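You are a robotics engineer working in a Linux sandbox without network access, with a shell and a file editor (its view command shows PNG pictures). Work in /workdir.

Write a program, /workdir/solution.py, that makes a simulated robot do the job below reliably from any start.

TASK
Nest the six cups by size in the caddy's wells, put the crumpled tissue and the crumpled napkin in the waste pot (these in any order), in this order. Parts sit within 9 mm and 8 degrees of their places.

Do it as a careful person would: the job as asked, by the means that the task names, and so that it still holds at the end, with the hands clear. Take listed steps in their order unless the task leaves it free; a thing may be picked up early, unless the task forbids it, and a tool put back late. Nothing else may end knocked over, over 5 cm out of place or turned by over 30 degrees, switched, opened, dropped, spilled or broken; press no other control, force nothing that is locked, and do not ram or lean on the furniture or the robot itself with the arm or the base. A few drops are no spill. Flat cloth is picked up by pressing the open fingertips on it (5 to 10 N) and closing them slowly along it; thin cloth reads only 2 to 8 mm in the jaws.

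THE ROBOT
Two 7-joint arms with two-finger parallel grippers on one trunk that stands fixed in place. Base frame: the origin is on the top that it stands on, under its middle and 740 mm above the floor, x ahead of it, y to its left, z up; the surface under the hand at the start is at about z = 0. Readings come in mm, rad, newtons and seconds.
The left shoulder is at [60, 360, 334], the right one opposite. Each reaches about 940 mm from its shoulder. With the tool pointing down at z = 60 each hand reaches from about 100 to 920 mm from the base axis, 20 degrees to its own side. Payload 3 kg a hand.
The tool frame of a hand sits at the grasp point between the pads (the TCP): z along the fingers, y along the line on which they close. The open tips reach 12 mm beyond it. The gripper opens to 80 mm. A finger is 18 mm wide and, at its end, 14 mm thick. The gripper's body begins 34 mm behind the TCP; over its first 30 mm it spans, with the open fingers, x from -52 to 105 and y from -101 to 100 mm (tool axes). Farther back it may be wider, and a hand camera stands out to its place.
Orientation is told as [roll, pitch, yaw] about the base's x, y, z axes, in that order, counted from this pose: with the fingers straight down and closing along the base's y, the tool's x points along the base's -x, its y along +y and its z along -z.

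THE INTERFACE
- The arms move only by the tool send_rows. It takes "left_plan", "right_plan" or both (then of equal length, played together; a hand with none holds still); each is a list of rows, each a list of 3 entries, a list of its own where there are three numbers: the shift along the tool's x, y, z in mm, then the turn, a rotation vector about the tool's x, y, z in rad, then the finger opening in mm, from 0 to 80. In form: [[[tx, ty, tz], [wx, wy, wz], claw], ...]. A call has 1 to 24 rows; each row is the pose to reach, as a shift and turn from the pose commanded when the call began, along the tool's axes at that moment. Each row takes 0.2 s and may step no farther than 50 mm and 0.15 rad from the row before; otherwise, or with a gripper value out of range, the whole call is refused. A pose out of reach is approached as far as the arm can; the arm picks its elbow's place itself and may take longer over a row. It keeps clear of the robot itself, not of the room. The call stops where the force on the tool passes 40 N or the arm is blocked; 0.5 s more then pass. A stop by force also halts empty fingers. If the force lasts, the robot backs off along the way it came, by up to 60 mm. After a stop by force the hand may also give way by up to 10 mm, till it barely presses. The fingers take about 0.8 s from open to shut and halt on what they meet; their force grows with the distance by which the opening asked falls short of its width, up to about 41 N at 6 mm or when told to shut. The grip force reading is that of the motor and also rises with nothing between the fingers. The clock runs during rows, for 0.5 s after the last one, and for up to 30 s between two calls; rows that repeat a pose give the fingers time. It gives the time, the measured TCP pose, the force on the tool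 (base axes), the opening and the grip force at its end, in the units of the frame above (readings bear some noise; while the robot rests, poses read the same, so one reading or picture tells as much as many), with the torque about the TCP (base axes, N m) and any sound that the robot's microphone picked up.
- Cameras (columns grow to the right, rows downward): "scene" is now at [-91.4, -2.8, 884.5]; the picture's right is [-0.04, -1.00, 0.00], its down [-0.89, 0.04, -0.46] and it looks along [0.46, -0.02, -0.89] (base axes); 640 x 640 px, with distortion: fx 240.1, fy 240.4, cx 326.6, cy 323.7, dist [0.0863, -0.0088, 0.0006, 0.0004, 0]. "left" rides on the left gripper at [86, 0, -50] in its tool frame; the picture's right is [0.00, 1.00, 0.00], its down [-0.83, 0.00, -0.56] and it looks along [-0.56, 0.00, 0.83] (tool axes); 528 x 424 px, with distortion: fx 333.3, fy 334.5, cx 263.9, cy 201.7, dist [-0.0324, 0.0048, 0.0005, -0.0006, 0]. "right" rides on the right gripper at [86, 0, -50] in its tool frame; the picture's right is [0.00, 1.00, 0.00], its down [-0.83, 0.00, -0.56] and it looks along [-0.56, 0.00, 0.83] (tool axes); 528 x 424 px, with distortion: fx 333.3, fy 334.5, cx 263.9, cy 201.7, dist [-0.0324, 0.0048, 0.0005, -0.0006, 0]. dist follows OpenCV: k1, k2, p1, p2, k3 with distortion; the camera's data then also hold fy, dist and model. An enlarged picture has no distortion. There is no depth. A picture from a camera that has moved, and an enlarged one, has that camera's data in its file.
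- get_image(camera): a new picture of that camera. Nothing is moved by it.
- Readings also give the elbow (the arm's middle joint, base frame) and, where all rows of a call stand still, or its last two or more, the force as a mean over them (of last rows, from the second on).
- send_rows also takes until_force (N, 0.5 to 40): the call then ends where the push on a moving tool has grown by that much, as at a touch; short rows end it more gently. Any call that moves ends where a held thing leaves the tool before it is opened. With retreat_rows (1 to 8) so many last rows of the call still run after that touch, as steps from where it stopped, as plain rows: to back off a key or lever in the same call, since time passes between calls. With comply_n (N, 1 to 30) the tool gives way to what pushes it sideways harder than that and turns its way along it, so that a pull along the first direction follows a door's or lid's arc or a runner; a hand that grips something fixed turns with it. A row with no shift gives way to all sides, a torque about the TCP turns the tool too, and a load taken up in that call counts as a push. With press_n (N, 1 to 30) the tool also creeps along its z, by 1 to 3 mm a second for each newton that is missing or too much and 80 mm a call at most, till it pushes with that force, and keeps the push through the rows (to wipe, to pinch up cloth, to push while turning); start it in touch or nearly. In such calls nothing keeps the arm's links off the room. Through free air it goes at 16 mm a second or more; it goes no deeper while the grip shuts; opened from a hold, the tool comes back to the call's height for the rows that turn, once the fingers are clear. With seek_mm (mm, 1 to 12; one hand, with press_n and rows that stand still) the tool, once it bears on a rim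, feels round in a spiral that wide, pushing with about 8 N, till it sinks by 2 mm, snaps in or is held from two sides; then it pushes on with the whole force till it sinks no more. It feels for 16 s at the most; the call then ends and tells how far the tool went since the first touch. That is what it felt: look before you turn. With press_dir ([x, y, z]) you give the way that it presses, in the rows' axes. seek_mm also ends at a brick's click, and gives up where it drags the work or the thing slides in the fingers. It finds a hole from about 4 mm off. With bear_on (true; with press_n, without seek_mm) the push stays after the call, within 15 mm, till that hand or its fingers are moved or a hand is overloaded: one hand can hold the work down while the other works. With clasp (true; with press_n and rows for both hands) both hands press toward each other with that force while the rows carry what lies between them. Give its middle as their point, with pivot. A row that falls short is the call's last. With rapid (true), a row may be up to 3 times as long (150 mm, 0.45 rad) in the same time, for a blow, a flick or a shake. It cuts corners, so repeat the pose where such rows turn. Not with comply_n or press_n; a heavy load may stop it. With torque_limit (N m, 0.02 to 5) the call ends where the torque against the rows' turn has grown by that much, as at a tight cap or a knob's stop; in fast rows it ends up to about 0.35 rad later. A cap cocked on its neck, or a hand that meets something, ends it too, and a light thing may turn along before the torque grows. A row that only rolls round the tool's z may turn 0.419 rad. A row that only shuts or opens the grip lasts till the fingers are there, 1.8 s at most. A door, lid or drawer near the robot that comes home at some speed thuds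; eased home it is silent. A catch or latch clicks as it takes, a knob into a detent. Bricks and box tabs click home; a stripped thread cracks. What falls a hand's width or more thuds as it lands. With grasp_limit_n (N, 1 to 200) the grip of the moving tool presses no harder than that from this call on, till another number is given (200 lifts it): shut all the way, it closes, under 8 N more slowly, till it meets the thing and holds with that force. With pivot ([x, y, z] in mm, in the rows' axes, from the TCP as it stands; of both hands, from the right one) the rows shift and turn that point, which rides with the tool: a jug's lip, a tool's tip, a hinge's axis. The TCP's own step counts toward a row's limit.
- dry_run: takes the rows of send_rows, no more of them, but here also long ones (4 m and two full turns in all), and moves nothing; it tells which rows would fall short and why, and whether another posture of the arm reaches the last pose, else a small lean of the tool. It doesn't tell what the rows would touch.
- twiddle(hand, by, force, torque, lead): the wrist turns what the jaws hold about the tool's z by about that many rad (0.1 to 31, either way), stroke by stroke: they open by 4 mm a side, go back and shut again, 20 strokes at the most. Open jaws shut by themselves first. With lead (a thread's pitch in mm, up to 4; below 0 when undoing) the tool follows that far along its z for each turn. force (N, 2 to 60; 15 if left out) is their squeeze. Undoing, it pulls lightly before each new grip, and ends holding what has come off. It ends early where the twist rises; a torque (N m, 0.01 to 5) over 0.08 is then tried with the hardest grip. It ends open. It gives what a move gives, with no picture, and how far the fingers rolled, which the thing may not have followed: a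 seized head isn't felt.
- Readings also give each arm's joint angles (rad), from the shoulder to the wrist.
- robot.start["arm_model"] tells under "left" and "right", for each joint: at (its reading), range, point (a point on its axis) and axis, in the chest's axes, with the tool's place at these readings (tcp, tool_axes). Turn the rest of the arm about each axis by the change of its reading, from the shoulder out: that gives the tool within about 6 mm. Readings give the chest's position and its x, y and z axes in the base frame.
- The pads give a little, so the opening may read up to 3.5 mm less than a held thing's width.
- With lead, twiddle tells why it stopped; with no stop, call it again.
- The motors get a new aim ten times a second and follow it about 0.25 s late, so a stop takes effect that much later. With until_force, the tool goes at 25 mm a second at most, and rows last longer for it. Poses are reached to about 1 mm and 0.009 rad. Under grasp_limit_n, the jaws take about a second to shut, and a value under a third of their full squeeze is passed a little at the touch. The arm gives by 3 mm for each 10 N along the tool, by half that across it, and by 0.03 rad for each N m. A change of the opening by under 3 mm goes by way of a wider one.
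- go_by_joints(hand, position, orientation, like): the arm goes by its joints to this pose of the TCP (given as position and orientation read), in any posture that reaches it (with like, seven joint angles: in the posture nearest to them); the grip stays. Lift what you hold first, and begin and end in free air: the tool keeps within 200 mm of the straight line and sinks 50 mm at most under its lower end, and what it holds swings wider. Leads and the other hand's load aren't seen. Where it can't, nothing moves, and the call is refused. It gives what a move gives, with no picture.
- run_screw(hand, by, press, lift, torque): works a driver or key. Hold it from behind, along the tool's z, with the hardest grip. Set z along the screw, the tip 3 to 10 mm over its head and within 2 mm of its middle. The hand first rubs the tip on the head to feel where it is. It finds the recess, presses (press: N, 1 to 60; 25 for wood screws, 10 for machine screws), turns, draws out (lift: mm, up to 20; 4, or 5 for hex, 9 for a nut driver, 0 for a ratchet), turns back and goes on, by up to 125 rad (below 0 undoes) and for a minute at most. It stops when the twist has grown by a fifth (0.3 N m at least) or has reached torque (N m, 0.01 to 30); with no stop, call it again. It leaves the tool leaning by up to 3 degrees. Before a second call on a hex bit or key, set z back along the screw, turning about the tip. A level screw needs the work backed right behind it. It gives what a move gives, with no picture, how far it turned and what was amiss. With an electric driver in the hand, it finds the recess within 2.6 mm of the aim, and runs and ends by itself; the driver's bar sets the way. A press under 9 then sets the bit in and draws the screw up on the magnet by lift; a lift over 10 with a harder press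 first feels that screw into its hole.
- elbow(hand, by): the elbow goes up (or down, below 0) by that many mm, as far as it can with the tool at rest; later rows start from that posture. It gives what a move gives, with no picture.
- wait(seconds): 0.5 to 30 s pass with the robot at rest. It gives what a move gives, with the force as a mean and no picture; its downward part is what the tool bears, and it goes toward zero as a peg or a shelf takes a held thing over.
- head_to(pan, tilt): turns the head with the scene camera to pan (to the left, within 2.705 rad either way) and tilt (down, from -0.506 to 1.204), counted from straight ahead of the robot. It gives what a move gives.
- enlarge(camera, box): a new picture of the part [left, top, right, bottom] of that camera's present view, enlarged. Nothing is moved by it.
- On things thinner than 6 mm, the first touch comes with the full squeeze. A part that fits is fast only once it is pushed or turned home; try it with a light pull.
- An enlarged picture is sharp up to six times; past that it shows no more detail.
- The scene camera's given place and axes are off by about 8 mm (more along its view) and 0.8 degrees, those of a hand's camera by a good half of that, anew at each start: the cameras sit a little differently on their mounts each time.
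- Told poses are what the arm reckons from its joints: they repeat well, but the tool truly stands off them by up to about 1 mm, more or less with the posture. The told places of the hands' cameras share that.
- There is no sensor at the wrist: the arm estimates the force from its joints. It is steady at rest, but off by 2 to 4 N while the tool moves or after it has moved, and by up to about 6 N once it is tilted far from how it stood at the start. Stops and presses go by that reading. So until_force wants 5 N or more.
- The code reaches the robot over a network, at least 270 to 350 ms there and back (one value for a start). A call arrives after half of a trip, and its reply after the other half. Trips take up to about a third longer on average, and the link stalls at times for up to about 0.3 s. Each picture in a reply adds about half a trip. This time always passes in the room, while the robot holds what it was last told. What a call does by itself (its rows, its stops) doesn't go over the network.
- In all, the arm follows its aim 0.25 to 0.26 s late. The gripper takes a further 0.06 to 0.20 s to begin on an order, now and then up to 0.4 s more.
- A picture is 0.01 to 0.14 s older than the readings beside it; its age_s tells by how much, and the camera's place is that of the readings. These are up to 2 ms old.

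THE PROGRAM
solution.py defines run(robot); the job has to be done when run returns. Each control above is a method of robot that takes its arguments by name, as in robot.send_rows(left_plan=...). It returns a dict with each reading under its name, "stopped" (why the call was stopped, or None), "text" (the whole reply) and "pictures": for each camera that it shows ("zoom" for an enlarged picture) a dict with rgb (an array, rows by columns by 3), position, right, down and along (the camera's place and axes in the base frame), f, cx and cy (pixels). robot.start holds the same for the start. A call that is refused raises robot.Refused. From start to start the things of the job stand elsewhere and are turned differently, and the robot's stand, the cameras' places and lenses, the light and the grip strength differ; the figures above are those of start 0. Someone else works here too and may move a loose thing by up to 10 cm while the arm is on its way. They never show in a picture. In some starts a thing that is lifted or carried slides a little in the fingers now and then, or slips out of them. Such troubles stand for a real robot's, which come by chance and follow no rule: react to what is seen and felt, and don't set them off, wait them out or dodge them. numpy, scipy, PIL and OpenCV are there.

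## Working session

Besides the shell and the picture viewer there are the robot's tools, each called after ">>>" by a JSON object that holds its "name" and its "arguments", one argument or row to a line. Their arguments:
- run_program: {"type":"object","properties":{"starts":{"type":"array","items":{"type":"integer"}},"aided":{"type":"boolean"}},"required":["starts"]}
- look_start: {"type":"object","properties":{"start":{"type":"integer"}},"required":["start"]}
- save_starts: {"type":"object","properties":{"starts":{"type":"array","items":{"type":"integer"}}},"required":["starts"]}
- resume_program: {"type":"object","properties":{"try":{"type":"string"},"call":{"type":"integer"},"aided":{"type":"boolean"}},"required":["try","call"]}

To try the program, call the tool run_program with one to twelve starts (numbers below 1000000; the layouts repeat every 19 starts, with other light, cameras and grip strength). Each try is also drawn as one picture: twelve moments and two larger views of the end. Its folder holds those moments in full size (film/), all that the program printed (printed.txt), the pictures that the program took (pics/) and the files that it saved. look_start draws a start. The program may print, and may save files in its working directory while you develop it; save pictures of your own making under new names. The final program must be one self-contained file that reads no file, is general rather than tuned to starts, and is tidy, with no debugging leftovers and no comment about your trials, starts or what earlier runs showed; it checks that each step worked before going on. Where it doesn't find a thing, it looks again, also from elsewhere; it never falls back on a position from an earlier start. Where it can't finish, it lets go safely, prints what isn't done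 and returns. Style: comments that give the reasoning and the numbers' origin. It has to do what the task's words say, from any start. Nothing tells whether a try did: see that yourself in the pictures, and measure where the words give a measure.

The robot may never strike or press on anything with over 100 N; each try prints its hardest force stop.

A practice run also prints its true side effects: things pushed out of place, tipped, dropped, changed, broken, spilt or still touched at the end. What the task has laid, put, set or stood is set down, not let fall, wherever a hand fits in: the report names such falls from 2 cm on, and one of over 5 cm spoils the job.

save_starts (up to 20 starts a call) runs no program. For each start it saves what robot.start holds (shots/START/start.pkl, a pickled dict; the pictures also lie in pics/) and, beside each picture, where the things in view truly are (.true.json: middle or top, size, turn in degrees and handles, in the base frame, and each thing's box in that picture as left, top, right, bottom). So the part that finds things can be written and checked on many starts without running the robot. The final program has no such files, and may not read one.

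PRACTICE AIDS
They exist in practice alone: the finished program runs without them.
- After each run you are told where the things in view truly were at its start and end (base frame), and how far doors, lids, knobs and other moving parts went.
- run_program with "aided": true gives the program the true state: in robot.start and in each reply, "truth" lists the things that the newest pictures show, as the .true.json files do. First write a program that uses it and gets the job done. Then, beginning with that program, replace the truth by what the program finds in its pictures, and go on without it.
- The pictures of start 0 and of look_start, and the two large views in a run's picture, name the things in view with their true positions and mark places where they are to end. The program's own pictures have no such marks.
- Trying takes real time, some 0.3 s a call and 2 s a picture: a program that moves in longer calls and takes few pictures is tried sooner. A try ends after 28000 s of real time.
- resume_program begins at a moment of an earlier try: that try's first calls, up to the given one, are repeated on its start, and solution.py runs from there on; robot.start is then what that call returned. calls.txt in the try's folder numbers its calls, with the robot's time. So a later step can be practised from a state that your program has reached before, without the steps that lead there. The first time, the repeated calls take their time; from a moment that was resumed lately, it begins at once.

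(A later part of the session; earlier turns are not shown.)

```bash
cd /workdir; cat src/c_view.py
```

```text
# ---------------------------------------------------------------------------------------------
# Pictures. There is no depth, so each thing is sought in a top view at its own known height.
# ---------------------------------------------------------------------------------------------


class View:
    """A picture with its camera. Colours are logarithms, counted from the picture's median (the
    grey table), which removes the camera's brightness and colour cast."""

    def __init__(self, camera, picture):
        self.camera, self.picture = camera, picture
        self.logs = np.log(picture["rgb"].astype(np.float32) + 6)   # the 6 damps the grain in the dark
        self.light = self.tint((1 / 3, 1 / 3, 1 / 3))
        self.warm = self.tint(ORANGE)   # also high on wood and on the brown napkin
        self.focal = np.array([picture["f"], picture.get("fy", picture["f"])])
        self.middle = np.array([picture["cx"], picture["cy"]])
        self.distortion = np.array(picture.get("dist", np.zeros(5)), float)
        self.blind = np.zeros(self.light.shape, np.uint8)
        self.mounted(np.zeros(6))

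    def tint(self, weights):
        channel = self.logs @ np.float32(weights)
        return channel - np.median(channel)

    def mounted(self, mount):
        """Correct the camera's told place by a shift and a rotation vector, in its own axes."""
        told = np.array([self.picture[axis] for axis in ("right", "down", "along")])
        self.position = self.picture["position"] + mount[:3] @ told
        self.axes = Rotation.from_rotvec(mount[3:]).as_matrix() @ told
        return self

    def project(self, points):
        seen = (points - self.position) @ self.axes.T
        # Clipping keeps points that are behind the camera or far outside from folding back in.
        x, y = np.moveaxis(np.clip(seen[..., :2] / np.maximum(seen[..., 2:], 1e-3), -1.6, 1.6), -1, 0)
        k1, k2, p1, p2, _ = self.distortion
        r2 = x * x + y * y
        radial = 1 + k1 * r2 + k2 * r2 * r2
        bent = [x * radial + 2 * p1 * x * y + p2 * (r2 + 2 * x * x),
                y * radial + 2 * p2 * x * y + p1 * (r2 + 2 * y * y)]
        return np.stack(bent, -1) * self.focal + self.middle

    def on_level(self, pixels, z):
        """The xy where these pixels' rays meet the level plane at z."""
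        flat = ((pixels - self.middle) / self.focal).reshape(-1, 1, 2)
        rays = lifted(cv2.undistortPoints(flat, np.eye(3), self.distortion)[:, 0], 1.0) @ self.axes
        return self.position[:2] + rays[:, :2] * ((z - self.position[2]) / rays[:, 2])[:, None]

    def sample(self, channel, points):
        """The channel's values at a 2-D array of points; NaN where the picture doesn't show them."""
        known = np.where(self.blind, np.float32(np.nan), channel)
        return cv2.remap(known, self.project(points).astype(np.float32), None, cv2.INTER_LINEAR,
                         borderValue=np.nan)

    def shown(self, points):
        """The share of these points that lies in the picture's usable part."""
        return np.isfinite(self.sample(self.light, points[None])).mean()

    def hide(self, points):
        """From now on, leave out the part of the picture that the hull of these points covers."""
        if ((points - self.position) @ self.axes[2]).min() > 10:
            cv2.fillConvexPoly(self.blind, cv2.convexHull(self.project(points).astype(np.int32)), 1)


def joined(left, right):
    """One picture from two enlargements that lie side by side in the same camera's view."""
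    scale = left["f"] / right["f"]
    move = np.array([[scale, 0, left["cx"] - scale * right["cx"]], [0, scale, left["cy"] - scale * right["cy"]]])
    rows, columns = left["rgb"].shape[:2]
    size = int(move[0, 2] + scale * right["rgb"].shape[1]), rows
    rgb = cv2.warpAffine(right["rgb"], move, size, borderMode=cv2.BORDER_REPLICATE)
    rgb[:, :columns] = left["rgb"]
    return {**left, "rgb": rgb}


def grid(low, high, step):
    """The xy of a top view's cells, indexed [x, y]."""
    return np.stack(np.meshgrid(*(np.arange(a, b, step) for a, b in zip(low, high)), indexing="ij"), -1)


def shifted(image, offset):
    """The top view, read at each cell plus an offset in cells (one for all, or one for each)."""
    rows, columns = np.indices(image.shape, np.float32)
    offset = np.float32(offset)
    return cv2.remap(image, columns + offset[..., 1], rows + offset[..., 0], cv2.INTER_LINEAR, borderValue=np.nan)


@dataclass
class Ring:
    """A level, bright ring in one picture: a cup's rim or a well's edge."""
    view: View
    z: float   # the height and the radius that it was sought with
    sought: float
    at: np.ndarray
    radius: float
    share: float   # of its round that was traced
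    pixels: np.ndarray

    @property
    def centre(self):
        """Its middle in space: a ring that looks too wide is that much nearer to the camera."""
        camera = self.view.position
        return camera + (lifted(self.at, self.z) - camera) * self.sought / self.radius


def flank(view, points, spokes):
    """The level step from a 3 mm bead to what lies beside it; longer where it is seen at a slant."""
    ray = points - view.position
    return 3.0 * np.hypot(1, (ray[..., :2] * spokes).sum(-1) / ray[..., 2])[..., None] * spokes


def bead_contrasts(view, points, spokes):
    """How much brighter these points are than both their flanks along the spokes, and how much
    darker than the outer one: where the table glares, it outshines a white rim."""
    light, step = cv2.GaussianBlur(view.light, (0, 0), 0.8), lifted(flank(view, points, spokes), 0.0)
    inner, middle, outer = (view.sample(light, points + side * step) for side in (-1, 0, 1))
    return np.nan_to_num([middle - np.maximum(inner, outer), outer - middle], nan=-0.1)


def trace_ring(view, at, sought, z, slack=4.0, least=0.25):
    """Follow a rim or edge within slack of the given circle, over at least that share of its round."""
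    spokes, radius = around(90), sought
    for reach in (slack, 2.0):
        points = lifted(at + (radius + np.arange(-reach, reach + 0.1, 0.25))[:, None] * spokes[:, None], z)
        ridge, glare = gaussian_filter1d(bead_contrasts(view, points, spokes[:, None]), 2.0, axis=2)
        bright = ridge.max(1) > 0.03   # about three times the smoothed grain
        best = np.where(bright, ridge.argmax(1), glare.argmax(1))
        lit = (bright | (glare.max(1) > 0.1)) & (best > 0) & (best < points.shape[1] - 1)
        if lit.mean() < least:
            return None
        crest = points[lit, best[lit], :2]
        fit = least_squares(lambda p: np.append(np.linalg.norm(crest - p[:2], axis=1) - p[2], 0.5 * (p[2] - sought)),
                            [*at, radius], loss="cauchy", f_scale=0.5)
        at, radius, close = fit.x[:2], fit.x[2], abs(fit.fun[:-1]) < 1.0
    share = close.sum() / len(spokes)
    return Ring(view, z, sought, at, radius, share, view.project(lifted(crest[close], z))) if share >= least else None


def find_rings(view, radius, z, low, high, least=0.55):
    """The rims of this radius and height between low and high, the most complete first.
    Chance arcs on other things make up less than half a round."""
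    step = 1.5
    cells = grid(low - radius - 6, high + radius + 6, step)
    light = view.sample(cv2.GaussianBlur(view.light, (0, 0), 0.7), lifted(cells, z))
    votes = np.zeros_like(light)
    for spoke in around(36)[:18]:
        side = flank(view, lifted(cells[::8, ::8], z), spoke) * 1.15 / step
        side = cv2.resize(np.float32(side), light.shape[::-1])
        flanks = shifted(light, side), shifted(light, -side)
        ridge = (light - np.maximum(*flanks)) / 0.06
        for sign, outer in zip((1, -1), flanks):
            vote = np.nan_to_num(np.clip(np.maximum(ridge, np.minimum((outer - light) / 0.3, 0.6)), 0, 1))
            votes += np.nan_to_num(shifted(vote, sign * spoke * radius / step)) / 36
    rings = []
    for _ in range(10):
        at = cells[np.unravel_index(votes.argmax(), votes.shape)]
        if votes.max() < least / 2.5:
            break
        votes[np.linalg.norm(cells - at, axis=-1) < radius] = 0
        ring = trace_ring(view, at, radius, z, least=least)
        if ring and abs(ring.radius / radius - 1) < 0.07:   # an uncorrected camera is off by up to 4 %
            rings.append(ring)
    return sorted(rings, key=lambda ring: -ring.share)


def facing_spokes(view, at):
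    """Directions from a cup's axis to the third of its round that faces the camera."""
    toward = view.position - at
    return unit(np.arctan2(toward[1], toward[0]) + np.linspace(-1.05, 1.05, 21))


def find_held_rim(view, size, near):
    """The middle of a held cup's rim; None if there is none. The fingers keep it in place
    sideways, so only its height is sought."""
    spokes, middles = facing_spokes(view, near), near + np.arange(-24, 8, 0.5)[:, None] * UP
    points = middles[:, None] + lifted(size.radius * spokes, 0.0)
    contrast = gaussian_filter1d(bead_contrasts(view, points, spokes)[0].mean(1), 1.5)
    LOG('rim contrast %.2f' % contrast.max(), 2)  #DEV
    return middles[contrast.argmax()] if contrast.max() > 0.2 else None


def find_foot(view, size, near):
    """The middle of a held cup's bottom, from the edge that it turns to the camera; None if unclear."""
    spokes, middles = facing_spokes(view, near), grid(near[:2] - 16, near[:2] + 16, 0.5).reshape(-1, 1, 2)
    tint = cv2.GaussianBlur(view.tint(size.tint), (0, 0), 1.0)
    inside, outside = (view.sample(tint, lifted(middles + (size.foot + step) * spokes, near[2])) for step in (-1, 1))
    contrast = np.nan_to_num(inside - outside).mean(1)   # either wall is about 0.8 off grey
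    LOG('foot contrast %.2f' % contrast.max(), 2)  #DEV
    return lifted(middles[contrast.argmax(), 0], near[2]) if contrast.max() > 0.2 else None


def find_caddy(view, low, high):
    """The caddy with its middle between low and high, or None. The pattern is wood inside the board's
    outline and none outside, and the pot's black top edge with lighter things beside it."""
    step, reach = 5.0, 150.0   # the reach takes in the board at any yaw
    cells = grid(low - reach, high + reach + step, step)
    wood = np.clip(view.sample(view.warm, lifted(cells, BOARD_TOP)) / 0.5, 0, 1)
    dark = np.clip(-view.sample(view.light, lifted(cells, POT_TOP)) / 0.7, -0.5, 1.5)
    wood, dark = np.nan_to_num(wood, nan=0.3), np.nan_to_num(dark, nan=0.3)
    offsets = grid([-reach, -reach], [reach + 1, reach + 1], step)
    best, caddy = 0.65, None   # half of what it scores in full view
    for yaw in np.arange(0, 2 * np.pi, 0.1):
        local = Caddy(np.zeros(2), yaw).local(offsets)
        edge = box_distance(local, BOARD) / 15
        board = -edge * np.exp(-edge ** 2) * (local[..., 0] < POT_U - POT[0])
        edge = (box_distance(local - [POT_U, 0], POT) + POT_WALL / 2) / 7.5
        pot = (1 - 2 * edge ** 2) * np.exp(-edge ** 2)
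        score = sum(cv2.matchTemplate(image, np.float32(2 * (shape - shape.mean()) / abs(shape).sum()), cv2.TM_CCORR)
                    for image, shape in ((wood, board), (dark, pot)))
        if score.max() > best:
            best, caddy = score.max(), Caddy(cells[np.unravel_index(score.argmax(), score.shape)] + reach, yaw)
    LOG('caddy score %s %.2f' % (view.camera, best), 2)  #DEV
    return caddy and align_caddy(view, align_caddy(view, caddy, 2.5), 0.8)


def align_caddy(view, rough, step):
    """Shift and turn the caddy by up to five steps, till board and pot lie on their outlines.
    A side that faces the camera is outlined by its lower edge, any other by its upper one."""
    camera, shifts = rough.local(view.position[:2]), grid([-5, -5], [6, 6], 1.0).reshape(-1, 1, 2) * step
    yaws, scores = rough.yaw + np.arange(-5, 6) * step / 150, 0
    for u, half, low, high, channel in ((0, BOARD, 0, BOARD_TOP, view.warm), (POT_U, POT, BOARD_TOP, POT_TOP, -view.light)):
        normals = np.repeat(around(4).round(), 12, axis=0)
        edges = (normals + normals[:, ::-1] * np.tile(np.linspace(-0.85, 0.85, 12), 4)[:, None]) * half + [u, 0]
        heights = np.where(((camera - edges) * normals).sum(1) > 0, low, high)
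        inside, outside = (view.sample(cv2.GaussianBlur(channel, (0, 0), 1.0), lifted(np.concatenate(
            [rough.at + shifts + (edges + side * normals) @ turn_z(yaw)[:2, :2].T for yaw in yaws]), heights))
            for side in (-step - 0.5, step + 0.5))
        scores = scores + np.nan_to_num(np.tanh(np.maximum(inside - outside, 0))).sum(1)
    turn, shift = divmod(scores.argmax(), len(shifts))
    return Caddy(rough.at + shifts[shift, 0], yaws[turn])


def creased(view, cells, z):
    """The cells (1 mm) that creased things cover. The white tissue can be as grey as the table and
    the napkin is as brown as wood, but only they have crisp edges: the table's shades are soft."""
    crispness = 0
    for channel, weight in ((view.light, 1.0), (view.warm, 0.5)):
        top = view.sample(cv2.GaussianBlur(channel, (0, 0), 0.8), lifted(cells, z))
        top = cv2.GaussianBlur(top, (5, 5), 0.8)
        crispness = crispness + weight * np.hypot(*np.gradient(top - cv2.GaussianBlur(top, (9, 9), 2.5)))
    seen = np.isfinite(crispness)
    grain = np.median(crispness[seen]) if seen.any() else 0.0
    marked = np.uint8(np.nan_to_num(crispness) > max(0.008, 3.5 * grain))
    small, wide = (cv2.getStructuringElement(cv2.MORPH_ELLIPSE, (mm, mm)) for mm in (7, 15))
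    solid = binary_fill_holes(cv2.morphologyEx(marked, cv2.MORPH_CLOSE, small))
    return cv2.morphologyEx(np.uint8(solid), cv2.MORPH_OPEN, wide)   # sheds lines and specks


def find_wads(view, low, high):
    """Compact, creased patches of a wad's size: 35 by 41 mm, and up to 14 more with blur and slant."""
    cells = grid(low - 40, high + 40, 1.0)
    wads = []
    for line in cv2.findContours(creased(view, cells, WAD.height / 2), cv2.RETR_EXTERNAL, cv2.CHAIN_APPROX_NONE)[0]:
        outline = cells[line[:, 0, 1], line[:, 0, 0]]
        widths = np.ptp(outline @ around(24).T, axis=0)
        if widths.min() > 27 and widths.max() < 64 and cv2.contourArea(line) > 0.62 * widths.min() * widths.max():
            wads.append(Thing(WAD, (outline.min(0) + outline.max(0)) / 2, outline))
    return wads


def fit_mounts(rings):
    """The errors of the cameras' mounts that make all sightings of each ring agree, and the misfit.
    Uncorrected, the head camera misplaces things by up to 25 mm and a hand camera by up to 11."""
    cameras = ("scene", "left", "right")
    spreads = np.array([[8, 8, 15, 0.014, 0.014, 0.014]] + [[4.5, 4.5, 8, 0.008, 0.008, 0.008]] * 2)   # as told
    firsts, owners = [], []
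    for ring in rings:   # two cups of a size stand at least 58 mm apart
        same = [i for i, first in enumerate(firsts) if first.z == ring.z and apart(first.at, ring.at) < 40]
        owners.append(same[0] if same else len(firsts))
        firsts += [] if same else [ring]

    def misfits(guess):
        mounts, middles = guess[:18].reshape(3, 6) * spreads, guess[18:].reshape(-1, 2)
        parts = [guess[:18]]
        for ring, owner in zip(rings, owners):
            view = ring.view.mounted(mounts[cameras.index(ring.view.camera)])
            off = np.linalg.norm(view.on_level(ring.pixels[::6], ring.z) - middles[owner], axis=1) - ring.sought
            parts.append(off / 2.5)   # 15 such points count as the arm's own error of under 1 mm
        return np.concatenate(parts)

    fit = least_squares(misfits, np.concatenate([np.zeros(18), *(ring.at for ring in firsts)]), loss="soft_l1")
    return dict(zip(cameras, fit.x[:18].reshape(3, 6) * spreads)), 2.5 * np.percentile(abs(fit.fun[18:]), 90)
```

```bash
cd /workdir; cat src/d_arm.py src/e_room.py
```

```text
# ---------------------------------------------------------------------------------------------
# Moving the arms
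# ---------------------------------------------------------------------------------------------

DOWN = np.diag([-1.0, 1.0, -1.0])   # tool axes at orientation [0, 0, 0]
SIDE = {"left": 1.0, "right": -1.0}
CAMERA_PLACE = np.array([86.0, 0.0, -50.0])   # in the tool frame
CAMERA_SLANT = 0.595   # the hand camera's axis off the tool's z, toward the fingers
WRIST_BACK, WRIST_OFFSET = 207.0, 88.0   # from the arm model: TCP to wrist axis, and its side step
TOUCH = 7.0   # N; the force reading is off by up to 4 N while the tool moves


@dataclass(eq=False)
class Pose:
    """A TCP pose: fingers down, leaned, then turned by yaw (not wrapped, which keeps the wrist's
    winding). The lean turns with the hand, so a held cup stays upright while only yaw changes."""
    at: np.ndarray
    yaw: float
    lean: np.ndarray

    @cached_property
    def axes(self):
        return turn_z(self.yaw) @ Rotation.from_rotvec(self.lean).as_matrix() @ DOWN

    def moved(self, at):
        return Pose(np.array(at, float), self.yaw, self.lean)

    def at_height(self, z):
        return self.moved(lifted(self.at[:2], z))

    def toward(self, other, share):
        return Pose(self.at + share * (other.at - self.at), self.yaw + share * (other.yaw - self.yaw),
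                    self.lean + share * (other.lean - self.lean))

    def to_base(self, points):
        return self.at + points @ self.axes.T

    def to_tool(self, points):
        return (points - self.at) @ self.axes


def pitched(angle):
    """The lean that keeps the jaws' line level; above 0 it raises the camera's side of the hand."""
    return np.array([0.0, angle, 0.0])


class Arm:
    def __init__(self, robot, name):
        self.robot, self.name, self.side = robot, name, SIDE[name]
        self.chest = np.array(robot.start["chest position"])
        self.model = robot.start["arm_model"][name]
        self.shoulder = self.chest + self.model["point"][0]
        self.reply = robot.start
        self.opening = 80.0
        self.aim = self.measured(0.0)
        self.facing = None   # set while it is parked

    def reading(self, what):
        return np.array(self.reply[f"{self.name}_{what}"])

    @property
    def gap(self):
        return float(self.reading("finger_gap"))

    def measured(self, near_yaw=None):
        near_yaw = self.aim.yaw if near_yaw is None else near_yaw
        turn = Rotation.from_euler("xyz", self.reading("orientation"))
        _, _, z, w = turn.as_quat()
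        yaw = near_yaw + wrap(2 * np.arctan2(z, w) - near_yaw)
        return Pose(self.reading("position"), yaw, Rotation.from_matrix(turn_z(-yaw) @ turn.as_matrix()).as_rotvec())

    def forward(self, joints):
        """The TCP and the tool's axes at these joint angles."""
        turn, shift = np.eye(3), self.chest
        for angle, at, point, axis in zip(joints, self.model["at"], self.model["point"], self.model["axis"]):
            place = turn @ point + shift
            turn = turn @ Rotation.from_rotvec((angle - at) * np.array(axis)).as_matrix()
            shift = place - turn @ point
        return turn @ self.model["tcp"] + shift, turn @ np.array(self.model["tool_axes"]).T

    def bearing(self, at):
        return float(np.arctan2(at[1] - self.shoulder[1], at[0] - self.shoulder[0]))

    def wound(self, at, yaw):
        """The same yaw, wound into the last joint's range, whose middle is 45 degrees inward."""
        middle = self.bearing(at) - self.side * np.pi / 4
        return middle + wrap(yaw - middle)

    def wrist(self, pose):
        """Where the wrist's joint is when it lies toward the shoulder, as it does in easy postures."""
        axis = pose.axes[:, 2]
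        back = pose.at - WRIST_BACK * axis
        inward = np.cross(axis, np.cross(self.shoulder - back, axis))
        return back + WRIST_OFFSET * inward / np.linalg.norm(inward)

    def strain(self, pose):
        """A rough cost of a pose for this arm, infinite where it is plainly out of reach.
        It only ranks candidates; dry_run has the last word."""
        span = np.linalg.norm(self.wrist(pose) - self.shoulder)
        twist = abs(pose.yaw - self.bearing(pose.at) + self.side * np.pi / 4)
        # The elbow's range lets shoulder and wrist be 213 to 719 apart; the last joint turns 2.86.
        if not 205 < span < 712 or twist > 2.75:
            return np.inf
        return max(0, 290 - span) / 25 + max(0, span - 640) / 25 + max(0, twist - 1.6) ** 2

    def rows(self, poses):
        rows, turn = [], np.zeros(3)
        for pose in poses:
            short = Rotation.from_matrix(self.aim.axes.T @ pose.axes).as_rotvec()
            # Past half a turn, the same pose has to be told the long way round to follow on smoothly.
            long = short * (1 - 2 * np.pi / max(np.linalg.norm(short), 1e-9))
            turn = min(short, long, key=lambda way: np.linalg.norm(way - turn))
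            rows.append([self.aim.to_tool(pose.at).tolist(), turn.tolist(), self.opening])
        return rows

    def between(self, start, goal, share):
        """A pose on the straight way, pushed outward where that would cut in toward the shoulder."""
        pose = start.toward(goal, share)
        least = min(330.0, apart(start.at, self.shoulder), apart(goal.at, self.shoulder))
        pose.at[:2] += (pose.at - self.shoulder)[:2] * max(0.0, least / apart(pose.at, self.shoulder) - 1)
        return pose

    def can(self, *goals):
        """Whether the arm can follow these poses from where it is."""
        poses, last = [], self.aim
        for goal in goals:
            count = 1 + int(max(apart(goal.at, last.at) / 200, abs(goal.yaw - last.yaw) / 1.4))
            poses += [self.between(last, goal, (i + 1) / count) for i in range(count)]
            last = goal
        try:
            reply = self.robot.dry_run(**{f"{self.name}_plan": self.rows(poses)})
        except self.robot.Refused as why:
            LOG('dry refused %s' % why)  #DEV
            return False
        if "fall short" in reply["text"]: LOG('dry %s of %d: %s' % (self.name, len(poses), reply["text"][:230]), 2)  #DEV
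        return "fall short" not in reply["text"]

    def send(self, poses, **options):
        """Play one call's rows. True if the tool got to the last of them."""
        self.facing = None
        self.reply = self.robot.send_rows(**{f"{self.name}_plan": self.rows(poses)}, **options)
        goal, now = poses[-1], self.measured(poses[-1].yaw)
        arrived = (not self.reply["stopped"] and np.linalg.norm(now.at - goal.at) < 6
                   and abs(now.yaw - goal.yaw) + np.linalg.norm(now.lean - goal.lean) < 0.06)
        if not arrived: LOG('short %s goal %s now %s: %s' % (self.name, goal.at.round(1), now.at.round(1), self.reply["stopped"]))  #DEV
        # Rows count from the commanded pose, which is not reported. After a stop it is the measured
        # one; otherwise half of the difference is taken over, so that no offset can build up.
        self.aim = goal.toward(now, 0.5) if arrived else self.measured((self.aim.yaw + goal.yaw) / 2)
        return arrived

    def attempt(self, goal, step=45.0, **options):
        """Move to a pose, easing in and out. True if it got there without a stop."""
        start = self.aim
        turn = abs(goal.yaw - start.yaw) + np.linalg.norm(goal.lean - start.lean)
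        way = np.array([self.between(start, goal, share).at for share in np.linspace(0, 1, 21)])
        length = 20 * np.linalg.norm(np.diff(way, axis=0), axis=1).max()
        count = int(max(length / step, turn / 0.135)) + 1   # a row may go 50 mm and 0.15 rad
        shares = np.cumsum([0.4] + [1.0] * count + [0.4] if count > 1 else [1.0])
        poses = [self.between(start, goal, share) for share in shares / shares[-1]]
        return all(self.send(poses[i:i + 24], **options) for i in range(0, len(poses), 24))

    def go(self, goal, step=45.0, **options):
        if not self.attempt(goal, step, **options):
            raise Setback(f"the {self.name} arm stopped short ({self.reply['stopped'] or 'out of reach'})")

    def rise(self, z):
        if self.aim.at[2] < z - 1:
            self.attempt(self.aim.at_height(z), step=30.0)

    def fingers(self, opening, **options):
        self.opening = float(np.clip(opening, 0, 80))
        aim = self.aim
        if self.send([aim], **options):
            self.aim = aim

    def park(self, facing=None):
        """Stand the upper arm upright, with the hand high and swung outward: clear of the head
        camera's view and of the other arm. Joints 1 and 3 then share an axis, so the shoulder's
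        wide housing can be turned to show its slim side toward the heading `facing`."""
        outward = self.side * 0.55
        facing = outward if facing is None else float(np.clip(facing, -1.5, 1.5))
        if self.facing is not None and abs(facing - self.facing) < 0.15:
            return
        # The last joint differs with the facing, as a move to the very same pose is skipped.
        joints = [-self.side * facing, 0.0, -self.side * (outward - facing), 1.55, 0.0, 1.59, 0.5 * facing]
        at, axes = self.forward(joints)
        self.rise(300.0)   # a move by joints may sink by 50 mm, and the large stack is 196 high
        try:
            self.reply = self.robot.go_by_joints(
                hand=self.name, position=at.tolist(), like=joints,
                orientation=Rotation.from_matrix(axes @ DOWN).as_euler("xyz").tolist())
            self.aim = self.measured(outward)
        except self.robot.Refused as why:
            LOG('park refused %s' % why)  #DEV
            self.attempt(Pose(at, outward, pitched(0.0)))
        self.facing = facing

    def viewpoint(self, target, yaw, slant, height):
        """The pose at that height from which the hand camera sees target, slant off the vertical."""
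        pose = Pose(np.zeros(3), self.wound(target, yaw), pitched(CAMERA_SLANT - slant))
        camera = pose.to_base(CAMERA_PLACE)
        reach = (height + camera[2]) * np.tan(slant - 0.06)   # a little farther from the fingers
        return pose.moved(lifted(target - camera[:2] - reach * unit(yaw), height))

    def fingers_hull(self, side):
        """One finger's corners with a margin: 21 wide, 15 thick at the tip and 27 at the hand's body."""
        return self.measured().to_base(np.array([[x, side * (self.gap / 2 + y), z] for x in (-13, 13)
                                                 for y, z in ((-2, 15), (17, 15), (-2, -34), (32, -34))]))


# ---------------------------------------------------------------------------------------------
# What stands where, and the room that it leaves for a hand
# ---------------------------------------------------------------------------------------------


def block(xs, ys, zs):
    """Points that fill a box, at most 15 mm apart."""
    sides = [np.linspace(a, b, int((b - a) / 15) + 2) for a, b in (xs, ys, zs)]
    return np.stack(np.meshgrid(*sides), -1).reshape(-1, 3)


# The hand without its fingers, in the tool frame: as told, and measured where nothing was told.
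HAND = np.concatenate([
    block((-31, 31), (-103, 103), (-110, -33)),   # the gripper's body
    block((-55, -40), (-18, 18), (-86, -44)),   # the box on its back
    block((40, 113), (-17, 17), (-89, -47)),   # the camera on its stalk
    lifted(95 * around(24), -112.0),   # the arm's last link, whichever way its bulge points
    lifted(60 * around(12), -200.0)])
WRIST_RADIUS = 75.0
WAD_OPENING = 62.0   # a wad's length and 10 mm on either side
OPEN_FINGERS = np.array([[x, side * (WAD_OPENING / 2 + y), z] for side in (-1, 1) for x in (-10, 10)
                         for y, z in ((0, 12), (15, 12), (15, -6), (27, -24))])


class Room:
    def __init__(self, arms):
        self.arms = arms
        self.caddy = None
        self.loose = []   # the things on the table
        self.done = dict.fromkeys(ORDER, 0)   # how many are in the caddy

    def things(self, kind):
        return [thing for thing in self.loose if thing.kind is kind]

    def missing(self, kind):
        return kind.count - self.done[kind] - len(self.things(kind))

    def seat(self, size):
        """The height of the next cup's foot."""
        return BOARD_TOP + self.done[size] * size.pitch

    def mouth(self, size):
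        """The radius and height of the ring that the next cup enters: the well's or the top cup's."""
        if self.done[size]:
            return size.radius, self.seat(size) - size.pitch + size.height
        return size.well_radius, size.well_height

    def columns(self, skip=None):
        """The things as upright cylinders: x, y, radius and top."""
        found = [(*thing.at, thing.kind.radius + 2, thing.kind.height + 2) for thing in self.loose if thing is not skip]
        for size in (SMALL, LARGE):
            radius, top = self.mouth(size)
            found.append((*self.caddy.place(size.well_u), radius + 2, top + 2))
        return found

    def robot_columns(self):
        """The camera's post with its clamp, and each arm's plate and upright links."""
        return [(0, 0, 30, 900), (0, 0, 55, 80), (55, 0, 40, 40)] + [
            (*arm.shoulder[:2], radius, top) for arm in self.arms for radius, top in ((105, 30), (80, 150), (65, 650))]

    def tallest(self):
        return max(top for *_, top in self.columns() + [(POT_TOP,)])

    def distance(self, points, skip=None):
        """From each point to the nearest thing, part of the robot, or the wall."""
        x, y, radius, top = np.array(self.columns(skip) + self.robot_columns(), float).T
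        beside, above = np.hypot(points[:, :1] - x, points[:, 1:2] - y) - radius, points[:, 2:] - top
        gaps = np.hypot(np.maximum(beside, 0), np.maximum(above, 0)) + np.minimum(np.maximum(beside, above), 0)
        local = lifted(self.caddy.local(points[:, :2]), points[:, 2])
        # The wall is at least 730 ahead, and well behind the farthest thing.
        wall = max([720.0] + [thing.at[0] + 115 for thing in self.loose])
        return np.min([gaps.min(1), wall - points[:, 0], box_distance(local, (*BOARD, BOARD_TOP)),
                       box_distance(local - [POT_U, 0, 0], (*POT, POT_TOP))], axis=0)

    def clearance(self, arm, pose, skip=None, shape=HAND):
        """Everything stands on the table, so what is clear at a pose is clear straight above it too."""
        points = pose.to_base(shape)
        gaps = self.distance(np.vstack([points, arm.wrist(pose)]), skip)
        return min(gaps[:-1].min(), gaps[-1] - WRIST_RADIUS, points[:len(HAND), 2].min())

    def cost(self, arm, pose, travel, skip=None, shape=HAND):
        """How awkward it is to come down to a pose from the travel height; infinite under 6 mm of room."""
        strain = max(arm.strain(pose), arm.strain(pose.at_height(travel)))
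        if strain == np.inf:
            return np.inf
        room = self.clearance(arm, pose, skip, shape)
        return np.inf if room < 6 else strain + (max(0, 30 - room) / 9) ** 2 + 6 * pose.lean @ pose.lean - 5 * min(0, pose.lean[1])

    def in_sight(self, view, thing):
        """Whether the picture has to show a thing that is there: framed, and with nothing in the way."""
        top = lifted(thing.at + thing.kind.radius * around(8), thing.kind.height)
        rays = top + np.linspace(0.02, 0.9, 40)[:, None, None] * (view.position - top)
        rays = rays[rays[..., 0] > 60]   # the head camera looks past its own post
        shoulders = min(np.linalg.norm(rays - arm.shoulder, axis=1).min() for arm in self.arms)
        return view.shown(top) == 1 and shoulders > 145 and self.distance(rays, thing).min() > 0

    def note(self, view, kind, seen):
        """Take over what a picture shows of a kind, and keep what it couldn't have shown."""
        unseen = [old for old in self.things(kind)
                  if all(apart(old.at, new.at) > 30 for new in seen) and not self.in_sight(view, old)]
        wanted = kind.count - self.done[kind]
        if len(seen) + len(unseen) > wanted:   # one has been moved: most likely the nearest
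            unseen.sort(key=lambda old: -min((apart(old.at, new.at) for new in seen), default=0))
        self.loose = [thing for thing in self.loose if thing.kind is not kind] + (seen + unseen)[:wanted]

    def take_stock(self, view, low, high):
        """Find the loose things in a picture, the tall ones first, as they hide what is behind them.
        Returns the cups' rims. What was found is left out of the picture from then on."""
        view.hide(self.caddy.corners(0, np.add(BOARD, 4), 0, BOARD_TOP))
        view.hide(self.caddy.corners(POT_U, np.add(POT, 4), 0, POT_TOP + 2))
        for size in (SMALL, LARGE):
            (radius, top), well = self.mouth(size), self.caddy.place(size.well_u)
            view.hide(cone(lifted(well, BOARD_TOP), size.well_radius + 4, lifted(well, top + 2), radius + 6))
        rims = []
        for size in (LARGE, SMALL):
            found = find_rings(view, size.radius, size.height, low, high)
            self.note(view, size, [Thing(size, ring.at) for ring in found])
            rims += found
            for cup in self.things(size):
                view.hide(cone(lifted(cup.at, 0), size.foot + 4, lifted(cup.at, size.height + 1), size.radius + 4))
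        # Bolts on the robot's plates look creased too.
        self.note(view, WAD, [wad for wad in find_wads(view, low, high)
                              if all(apart(wad.at, column) > column[2] + 15 for column in self.robot_columns())])
        return rims

    def free_spots(self, thing):
        """Places where a thing could stand with room for a hand, the nearest to the table's middle first."""
        spots = grid([280, -400], [601, 401], 40.0).reshape(-1, 2)
        spots = [spot for spot, room in zip(spots, self.distance(lifted(spots, 5.0), thing))
                 if room > thing.kind.radius + 45 and apart(spot, thing.at) > 100
                 and all(apart(spot, other.at) > 150 for other in self.loose if other is not thing)]
        return sorted(spots, key=lambda spot: apart(spot, (450, 0)))
```

```bash
cd /workdir; cat src/f_job.py
```

```text
# ---------------------------------------------------------------------------------------------
# The job
# ---------------------------------------------------------------------------------------------

YAWS = np.arange(24) * np.pi / 12
# Leaning the camera's side down by more than 0.2 would show it a held cup's rim edge on.
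CUP_LEANS = (0.0, 0.15, 0.3, 0.45, -0.18)
WAD_LEANS = (0.0, 0.15, 0.3, 0.45, -0.15, -0.3, -0.45)
SPREAD = 3.5   # the gap asked beyond the touch: presses with about 20 N and leaves the cup round
WAD_GRIP_Z, WAD_GRIP_N = 21.0, 15.0   # the tips then reach 4 mm under a wad's widest part
ROUNDS = 24   # eight things, and twice as many rounds again for setbacks


@dataclass
class Plan:
    cost: float
    arm: Arm
    thing: Thing
    pick: Pose
    place: Pose
    travel: float   # the TCP's height on the way


@dataclass
class Hold:
    """A held cup: the middles of its rim and foot, in the tool frame."""
    size: CupSize
    rim: np.ndarray
    foot: np.ndarray

    def standing(self, pose, foot):
        """The pose, nearly the given one, that has the cup upright with its foot at that place."""
        axis = turn_z(-pose.yaw) @ pose.axes @ (self.rim - self.foot)
        upright = Pose(np.zeros(3), pose.yaw, pose.lean + np.cross(axis / np.linalg.norm(axis), UP))
        return upright.moved(foot - upright.to_base(self.foot))


class Job:
    def __init__(self, robot):
        self.robot = robot
        self.arms = [Arm(robot, name) for name in SIDE]
        self.room = Room(self.arms)
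        self.mounts = {camera: np.zeros(6) for camera in ("scene", *SIDE)}
        self.setbacks = dict.fromkeys(self.arms, 0)

    # ----- Looking -----

    def head_view(self):
        """The table in two enlargements; the plain picture has only 4 mm a pixel there."""
        whole = View("scene", self.robot.start["pictures"]["scene"])
        low, high = TABLE
        corners = whole.project(np.array([[x, y, z] for x in (low[0], high[0]) for y in (low[1], high[1]) for z in (0, 100)]))
        left, right = corners[:, 0].min(), corners[:, 0].max()
        row, side = (corners[:, 1].min() + corners[:, 1].max()) / 2, (right - left) / 2 + 4
        tiles = [self.robot.enlarge(camera="scene", box=[int(x), int(row - side / 2), int(x) + int(side), int(row - side / 2) + int(side)])
                 for x in (left, right - side)]
        return View("scene", joined(*(tile["pictures"]["zoom"] for tile in tiles))).mounted(self.mounts["scene"])

    def hand_view(self, arm):
        view = View(arm.name, self.robot.get_image(camera=arm.name)["pictures"][arm.name])
        view.mounted(self.mounts[arm.name])
        for side in (-1, 1):
            view.hide(arm.fingers_hull(side))
        return view

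    def look_from(self, arm, target, yaw, slant, height):
        """A picture of target from about that direction; None if the arm can't get there."""
        for other in self.arms:
            if other is not arm:
                other.park()
        arm.rise(self.room.tallest() + 50)
        height = max(height, self.room.tallest() + 55)
        for turn in (0.0, 0.45, -0.45, 0.9, -0.9):
            pose = arm.viewpoint(target, yaw + turn, slant, height)
            if arm.strain(pose) < 4 and self.room.clearance(arm, pose) > 30 and arm.can(pose):
                arm.opening = 80.0
                arm.go(pose)
                return self.hand_view(arm)

    def search_views(self, arm):
        """Pictures from above of this arm's half of the table, first of what its shoulder hides."""
        for x, y, turn in ((250, 380, -1.6), (520, 300, -0.6), (220, 130, 0.0), (560, 30, 0.0), (300, 450, 1.2)):
            target = np.array([x, arm.side * y], float)
            view = self.look_from(arm, target, arm.bearing(target) + arm.side * turn, 0.25, 360.0)
            if view:
                yield view

    def find_caddy(self):
        """Park the arms and find the caddy; returns the picture that shows it."""
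        for _ in range(2):
            for arm in self.arms:
                arm.park()
            view = self.head_view()
            caddy = find_caddy(view, *TABLE)
            if caddy:
                self.room.caddy = caddy
                return view
        raise Setback("the caddy is not to be seen")

    def well_rings(self, view, caddy):
        rings = [trace_ring(view, caddy.place(size.well_u), size.well_radius, size.well_height, 6.0, 0.5)
                 for size in (SMALL, LARGE)]
        return [ring for ring in rings if ring]

    def calibrate(self):
        """Correct the three cameras' mounts: a foot has only 5 mm of play in its well. Each hand looks
        at the wells from three sides, heights and slants, and at the cups on its half of the table."""
        room = self.room
        view = self.find_caddy()
        rings = self.well_rings(view, room.caddy) + room.take_stock(view, *TABLE)
        for arm in self.arms:
            for turn, slant, height in ((-1.7, 0.15, 230.0), (-0.5, 0.5, 225.0), (0.9, 0.25, 300.0)):
                at = room.caddy.at
                view = self.look_from(arm, at, arm.bearing(at) + arm.side * turn, slant, height)
                caddy = view and find_caddy(view, at - 120, at + 120)
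                if caddy:
                    room.caddy = caddy
                    rings += self.well_rings(view, caddy) + room.take_stock(view, *TABLE)
            for view in islice(self.search_views(arm), 2):
                rings += room.take_stock(view, *TABLE)
        self.mounts, misfit = fit_mounts(rings)
        LOG('calibrated %d rings misfit %.2f %s' % (len(rings), misfit, [(c, sum(r.view.camera == c for r in rings)) for c in self.mounts]))  #DEV
        _pk.dump(self.mounts, open('mounts.pkl', 'wb'))  #DEV
        if misfit > 1.5 or any(sum(ring.view.camera == camera for ring in rings) < 4 for camera in self.mounts):
            raise Setback("the cameras don't agree yet")

    def survey(self, kinds):
        """Bring the places up to date. What the head camera misses of these kinds, the hands search for."""
        self.room.take_stock(self.find_caddy(), *TABLE)
        views = chain.from_iterable(self.search_views(arm) for arm in self.arms)
        while any(self.room.missing(kind) for kind in kinds):
            view = next(views, None)
            if view is None:
                break
            LOG('searching')  #DEV
            self.room.take_stock(view, *TABLE)
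        for arm in self.arms:
            arm.park()
        CHECK_ROOM(self.room)  #DEV

    # ----- Planning -----

    def travel_height(self, kind):
        """High enough for what hangs under the hand to pass 22 mm over everything."""
        return max(250.0, self.room.tallest() + kind.height + 22)

    def poses(self, arm, at, yaws, leans, travel, **how):
        """The usable (cost, pose) at a place, the best first."""
        poses = [Pose(at, arm.wound(at, yaw), pitched(lean)) for yaw in yaws for lean in leans]
        rated = [(self.room.cost(arm, pose, travel, **how), pose) for pose in poses]
        return sorted((pair for pair in rated if pair[0] < np.inf), key=lambda pair: pair[0])

    def pot_spot(self):
        """The wads lie side by side: 9 mm off the middle leaves each 5 mm from the wall."""
        return self.room.caddy.place(POT_U + (9.0, -9.0)[self.room.done[WAD]])

    def places(self, arm, thing, leans, travel, spot=None):
        """The usable (cost, pose) for setting a thing down on a spot of the table, else in the caddy."""
        room, kind = self.room, thing.kind
        if kind is WAD and spot is None:   # the fingers only fit along the pot's long side
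            return self.poses(arm, lifted(self.pot_spot(), 48.0), room.caddy.yaw + np.array([0, np.pi]),
                              leans[:3] + leans[4:6], travel, skip=thing)
        if kind is WAD:
            return self.poses(arm, lifted(spot, WAD_GRIP_Z), YAWS, leans, travel, skip=thing)
        foot = lifted(room.caddy.place(kind.well_u), room.seat(kind)) if spot is None else lifted(spot, 0.0)
        return self.poses(arm, foot + (kind.height - kind.depth) * UP, YAWS, leans, travel, skip=thing)

    def options(self, arm, thing, spot):
        """Ways for this arm to move a thing: for each lean the best yaw, and the best unlike it."""
        kind, travel = thing.kind, self.travel_height(thing.kind)
        for lean in WAD_LEANS if kind is WAD else CUP_LEANS:
            if kind is WAD:
                picks = self.poses(arm, lifted(thing.at, WAD_GRIP_Z), YAWS, [lean], travel, skip=thing,
                                   shape=np.vstack([HAND, OPEN_FINGERS]))
                # The narrower the grip, the deeper the fingers can go into the pot.
                picks = sorted(((cost + (thing.width(pose.yaw + np.pi / 2) - 35) / 4, pose) for cost, pose in picks),
                               key=lambda pair: pair[0])
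            else:
                picks = self.poses(arm, lifted(thing.at, kind.height - kind.depth), YAWS, [lean], travel, skip=thing)
            places = picks and self.places(arm, thing, WAD_LEANS if kind is WAD else [lean], travel, spot)
            for (pick_cost, pick), (place_cost, place) in product(two_unlike(picks), two_unlike(places)):
                cost = pick_cost + place_cost + 0.1 * abs(pick.yaw - place.yaw) + apart(pick.at, arm.shoulder) / 1000
                yield Plan(cost + self.setbacks[arm], arm, thing, pick, place, travel)

    def plan(self, things, arms, spot=None):
        """The easiest way to move one of these things that the arm can really follow, or None."""
        plans = [plan for thing in things for arm in arms for plan in self.options(arm, thing, spot)]
        refusals = []
        while plans and len(refusals) < 14:
            # Each refusal makes the like of it less promising, so that unlike ways get their turn.
            plan = min(plans, key=lambda plan: plan.cost + sum(
                0.3 + (np.allclose(plan.pick.lean, refused.pick.lean) or plan.pick is refused.pick)
                for refused in refusals if refused.arm is plan.arm and refused.thing is plan.thing))
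            plans.remove(plan)
            arm, over_pick, over_place = plan.arm, plan.pick.at_height(plan.travel), plan.place.at_height(plan.travel)
            for idle in self.arms:
                if idle is not arm:
                    nearest = min(plan.pick.at, plan.place.at, key=lambda at: apart(at, idle.shoulder))
                    idle.park(idle.bearing(nearest) if apart(nearest, idle.shoulder) < 300 else None)
            if arm.can(over_pick, plan.pick, over_pick, over_place, plan.place):
                LOG('plan %s %s at %s cost %.1f pick yaw %.2f lean %.2f room %.0f place yaw %.2f lean %.2f room %.0f refusals %d' % (arm.name, plan.thing.kind.name, plan.thing.at.round(), plan.cost, plan.pick.yaw, plan.pick.lean[1], self.room.clearance(arm, plan.pick, plan.thing), plan.place.yaw, plan.place.lean[1], self.room.clearance(arm, plan.place, plan.thing), len(refusals)))  #DEV
                return plan
            refusals.append(plan)

    def make_way(self, thing):
        """Where no arm can take a thing straight to the caddy: set aside a large cup that crowds it or
        its well, or else set the thing itself down where both arms reach it."""
        ends = [thing.at, self.room.caddy.place(getattr(thing.kind, "well_u", POT_U))]
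        crowding = [cup for cup in self.room.things(LARGE)
                    if thing.kind is SMALL and min(apart(cup.at, end) for end in ends) < 160]
        for mover in crowding + [thing]:
            for spot in self.room.free_spots(mover)[:6:2]:
                plan = self.plan([mover], self.arms, spot)
                if plan:
                    return plan, spot
        raise Setback(f"no arm has a clear way to a {thing.kind.name}")

    # ----- Handling -----

    def confirm(self, arm, thing):
        """Look for a thing where it was. Someone may have moved it, or a neighbour, meanwhile."""
        self.room.take_stock(self.hand_view(arm), thing.at - 160, thing.at + 160)
        seen = [new for new in self.room.things(thing.kind) if new is not thing and apart(new.at, thing.at) < 20]
        if not seen:
            self.room.loose = [other for other in self.room.loose if other is not thing]
            raise Setback(f"the {thing.kind.name} is no longer where it was")
        CHECK_THING(seen[0])  #DEV
        return seen[0]

    def approach(self, plan, spot):
        """Come down until the fingertips are 14 mm over the thing, looking on the way.
        Returns the plan, with the thing's place as seen from there."""
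        arm, kind = plan.arm, plan.thing.kind
        arm.opening = WAD_OPENING if kind is WAD else kind.slim
        arm.go(plan.pick.at_height(plan.travel))
        thing = self.confirm(arm, plan.thing)
        if kind is WAD or self.room.clearance(arm, plan.pick, thing) < 6:   # only now is a wad's width well seen
            plan = self.plan([thing], [arm], spot)
            if plan is None:
                raise Setback(f"there is no room round the {kind.name}")
            arm.go(plan.pick.at_height(plan.travel))
        near = lifted(thing.at, kind.height + (26 if kind is WAD else 40))
        arm.go(plan.pick.moved(near), step=25.0)
        thing = self.confirm(arm, thing)
        return replace(plan, thing=thing, pick=plan.pick.moved(lifted(thing.at, plan.pick.at[2])))

    def lower(self, arm, pose):
        """Move over a pose, then down to it, stopping at a touch. Returns how far it stopped short."""
        arm.go(pose.at_height(arm.aim.at[2]), step=25.0)
        arm.attempt(pose, step=20.0, until_force=TOUCH)
        return arm.measured().at[2] - pose.at[2]

    def see_hold(self, arm, view, hold):
        """Measure how the cup hangs now; it may have slid. It is then left out of the picture."""
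        size, pose = hold.size, arm.measured()
        rim, foot = pose.to_base(hold.rim), pose.to_base(hold.foot)
        seen = find_held_rim(view, size, rim)
        if seen is None:
            raise Setback(f"the {size.name} is not on the fingers")
        foot = foot + seen - rim
        found = find_foot(view, size, foot)
        LOG('hold rim %s foot %s gap %.1f' % (pose.to_tool(seen).round(1), None if found is None else pose.to_tool(found).round(1), arm.gap), 2)  #DEV
        foot = foot if found is None else found
        CHECK_HOLD(size, seen, foot)  #DEV
        view.hide(cone(foot, size.foot + 1.5, seen, size.radius + 3))
        return Hold(size, pose.to_tool(seen), pose.to_tool(foot))

    def pick_cup(self, plan):
        arm, size = plan.arm, plan.thing.kind
        if self.lower(arm, plan.pick) > 3:
            raise Setback(f"the fingers met something over the {size.name}")
        arm.fingers(size.touch + SPREAD)
        LOG('spread gap %.1f' % arm.gap, 2)  #DEV
        pose = arm.measured()
        hold = Hold(size, *(pose.to_tool(lifted(plan.thing.at, z)) for z in (size.height, 0.0)))
        self.room.loose.remove(plan.thing)
        # The first look is taken just off the table, where a poor hold would do no harm.
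        arm.go(pose.at_height(pose.at[2] + 15), step=10.0)
        hold = self.see_hold(arm, self.hand_view(arm), hold)
        if arm.measured().to_base(hold.foot)[2] < 7:
            raise Setback(f"the {size.name} stayed on the table")
        return hold

    def see_mouth(self, view, size):
        """The middle of the ring that the cup is to enter. None if the caddy has been moved."""
        room = self.room
        (radius, top), well = room.mouth(size), room.caddy.place(size.well_u)
        ring = trace_ring(view, well, radius, top, 6.0)
        LOG('mouth %s' % (ring and (ring.at.round(1), (ring.at - well).round(1), round(ring.radius - radius, 2), round(ring.share, 2)),), 2)  #DEV
        if ring and abs(ring.radius - radius) < 1.5:
            return ring.at

    def refind_caddy(self, plan):
        """With a thing in hand: find the caddy again, and a pose for setting the thing down in it."""
        arm, room = plan.arm, self.room
        arm.rise(plan.travel)
        at = room.caddy.at
        room.caddy = find_caddy(self.hand_view(arm), at - 130, at + 130) or room.caddy
        leans = WAD_LEANS if plan.thing.kind is WAD else [plan.pick.lean[1]]
        for _, place in two_unlike(self.places(arm, plan.thing, leans, plan.travel)):
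            if arm.can(place.at_height(plan.travel), place):
                return replace(plan, place=place)
        raise Setback("the caddy is out of this arm's reach")

    def nest(self, plan, hold):
        """Carry a held cup to its well and seat it."""
        arm, size, room = plan.arm, hold.size, self.room
        for _ in range(3):
            well, (_, top) = room.caddy.place(size.well_u), room.mouth(size)
            arm.go(hold.standing(plan.place, lifted(well, plan.travel - size.height)), step=35.0)
            for _ in range(2):   # one look from above, and one with the foot 12 mm over the mouth
                view = self.hand_view(arm)
                hold = self.see_hold(arm, view, hold)
                mouth = self.see_mouth(view, size)
                if mouth is None:
                    break
                arm.go(hold.standing(plan.place, lifted(mouth, top + 12)), step=25.0)
            else:
                # Aiming 1 mm under the seat keeps the push small, though a stop comes 0.25 s late.
                short = self.lower(arm, hold.standing(plan.place, lifted(mouth, room.seat(size) - 1)))
                LOG('seated short %.1f' % short, 2)  #DEV
                if short < 10:
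                    return self.leave_stack(arm, size)
            plan = self.refind_caddy(plan)
        raise Setback(f"the {size.name} doesn't go into its place")

    def leave_stack(self, arm, size):
        """Let go, and check by the height of the top rim that the stack has grown by one nested cup."""
        room = self.room
        well, top = room.caddy.place(size.well_u), room.seat(size) + size.height
        arm.fingers(size.slim)
        arm.go(arm.aim.at_height(top + 90), step=25.0)
        ring = trace_ring(self.hand_view(arm), well, size.radius, top, 8.0, 0.5)
        LOG('stack %s' % (ring and (ring.centre - lifted(well, top)).round(1),))  #DEV
        if ring is None or apart(ring.centre, well) > 9 or abs(ring.centre[2] - top) > size.pitch / 2:
            raise Setback(f"the {size.name} doesn't sit in its stack")
        room.done[size] += 1

    def stand(self, arm, hold, pose, spot):
        """Set a held cup down on the table."""
        arm.go(hold.standing(pose, lifted(spot, arm.measured().to_base(hold.foot)[2])), step=35.0)
        hold = self.see_hold(arm, self.hand_view(arm), hold)
        arm.go(hold.standing(pose, lifted(spot, 15.0)), step=25.0)
        self.lower(arm, hold.standing(pose, lifted(spot, -1.0)))
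        arm.fingers(hold.size.slim)
        self.room.loose.append(Thing(hold.size, spot))

    def move_cup(self, plan, spot):
        arm, size = plan.arm, plan.thing.kind
        try:
            hold = self.pick_cup(plan)
        except Setback:
            self.lower(arm, plan.pick.at_height(min(arm.aim.at[2], plan.pick.at[2] + 3)))
            arm.fingers(size.slim)
            raise
        try:
            arm.go(arm.aim.at_height(plan.travel), step=30.0)
            if spot is None:
                self.nest(plan, hold)
            else:
                self.stand(arm, hold, plan.place, spot)
        except Setback as why:
            LOG('carry setback: %s' % why)  #DEV
            if arm.opening > size.slim:   # still spread: take the cup back to where it stood
                arm.rise(plan.travel)
                self.stand(arm, hold, plan.pick, plan.thing.at)
            raise

    def check_wad(self, arm):
        if arm.gap < 15:
            raise Setback("the wad is not in the jaws")

    def bin(self, plan):
        """Carry a held wad into the pot and let go of it there."""
        arm, room = plan.arm, self.room
        for _ in range(3):
            arm.go(plan.place.at_height(plan.travel), step=35.0)
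            plan = self.refind_caddy(plan)
            arm.go(plan.place.at_height(plan.travel), step=35.0)
            arm.go(plan.place.at_height(POT_TOP + 40), step=25.0)
            self.check_wad(arm)
            # A finger is 14.5 thick up to 6 behind the TCP and then gains 0.66 a mm. Opened by 4, both
            # have to fit the pot's 90 with 4 to spare, or they would wedge and lift the caddy.
            spare = (86 - 4 - arm.gap) / 2 - 14.5
            place = plan.place.at_height(POT_TOP - 6 - np.clip(spare / 0.66, 0, 16))
            self.hand_view(arm)  #DEV
            short = self.lower(arm, place)
            LOG('pot gap %.1f z %.1f short %.1f' % (arm.gap, arm.aim.at[2], short))  #DEV
            if arm.aim.at[2] < POT_TOP:   # the wad hangs under the TCP, so it is inside
                self.check_wad(arm)
                arm.fingers(arm.gap + 4)
                arm.go(arm.aim.at_height(plan.travel), step=20.0)
                self.look_from(arm, room.caddy.place(POT_U), plan.place.yaw, 0.15, 200.0)
                room.done[WAD] += 1
                return
            arm.rise(plan.travel)
        raise Setback("the wad doesn't go into the pot")

    def lay(self, arm, pose):
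        """Lay a held wad on the table."""
        arm.go(pose.at_height(arm.aim.at[2]), step=35.0)
        arm.go(pose.at_height(pose.at[2] + 25), step=25.0)
        self.lower(arm, pose)
        arm.fingers(WAD_OPENING)

    def move_wad(self, plan, spot):
        arm = plan.arm
        if self.lower(arm, plan.pick) > 4:
            raise Setback("the fingers met something beside the wad")
        arm.fingers(0.0, grasp_limit_n=WAD_GRIP_N)
        LOG('wad gap %.1f' % arm.gap, 2)  #DEV
        self.room.loose.remove(plan.thing)
        try:
            self.check_wad(arm)
            arm.go(arm.aim.at_height(plan.travel), step=30.0)
            self.check_wad(arm)
            if spot is None:
                self.bin(plan)
            else:
                self.lay(arm, plan.place)
        except Setback as why:
            LOG('carry setback: %s' % why)  #DEV
            if arm.opening == 0 and arm.gap > 15:   # still held: take it back to where it lay
                arm.rise(plan.travel)
                self.lay(arm, plan.pick)
            raise

    # ----- The whole -----

    def one_round(self, kind):
        # Cups that aren't accounted for could be hit; wads are too low for that.
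        self.survey({SMALL, LARGE, kind})
        things = self.room.things(kind)
        if not things:
            raise Setback(f"no further {kind.name} is to be seen")
        plan, spot = self.plan(things, self.arms), None
        if plan is None:
            plan, spot = self.make_way(things[0])
        try:
            plan = self.approach(plan, spot)
            (self.move_wad if plan.thing.kind is WAD else self.move_cup)(plan, spot)
        except Setback:
            self.setbacks[plan.arm] += 0.3   # in time the other arm gets a turn
            raise

    def work(self):
        calibrated = False
        for _ in range(ROUNDS):
            kinds = [kind for kind in ORDER if self.room.done[kind] < kind.count]
            if not kinds:
                break
            try:
                if not calibrated:
                    self.calibrate()
                    calibrated = True
                self.one_round(kinds[0])
            except Setback as why:
                print(f"Setback: {why}.")
                _S['sb'] = _S.get('sb', 0) + 1  #DEV
                if _S['sb'] > 5: break  #DEV
        for arm in self.arms:
            arm.park()
        self.survey(())
        for kind in ORDER:
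            print(f"{kind.name}s in the caddy: {self.room.done[kind]} of {kind.count}")


def two_unlike(rated):
    """Of (cost, pose) pairs sorted by cost: the best, and the best whose yaw is over 50 degrees from it."""
    return rated[:1] + [pair for pair in rated if abs(pair[1].yaw - rated[0][1].yaw) > 0.9][:1]


def run(robot):
    robot = SPY(robot)  #DEV
    Job(robot).work()
```

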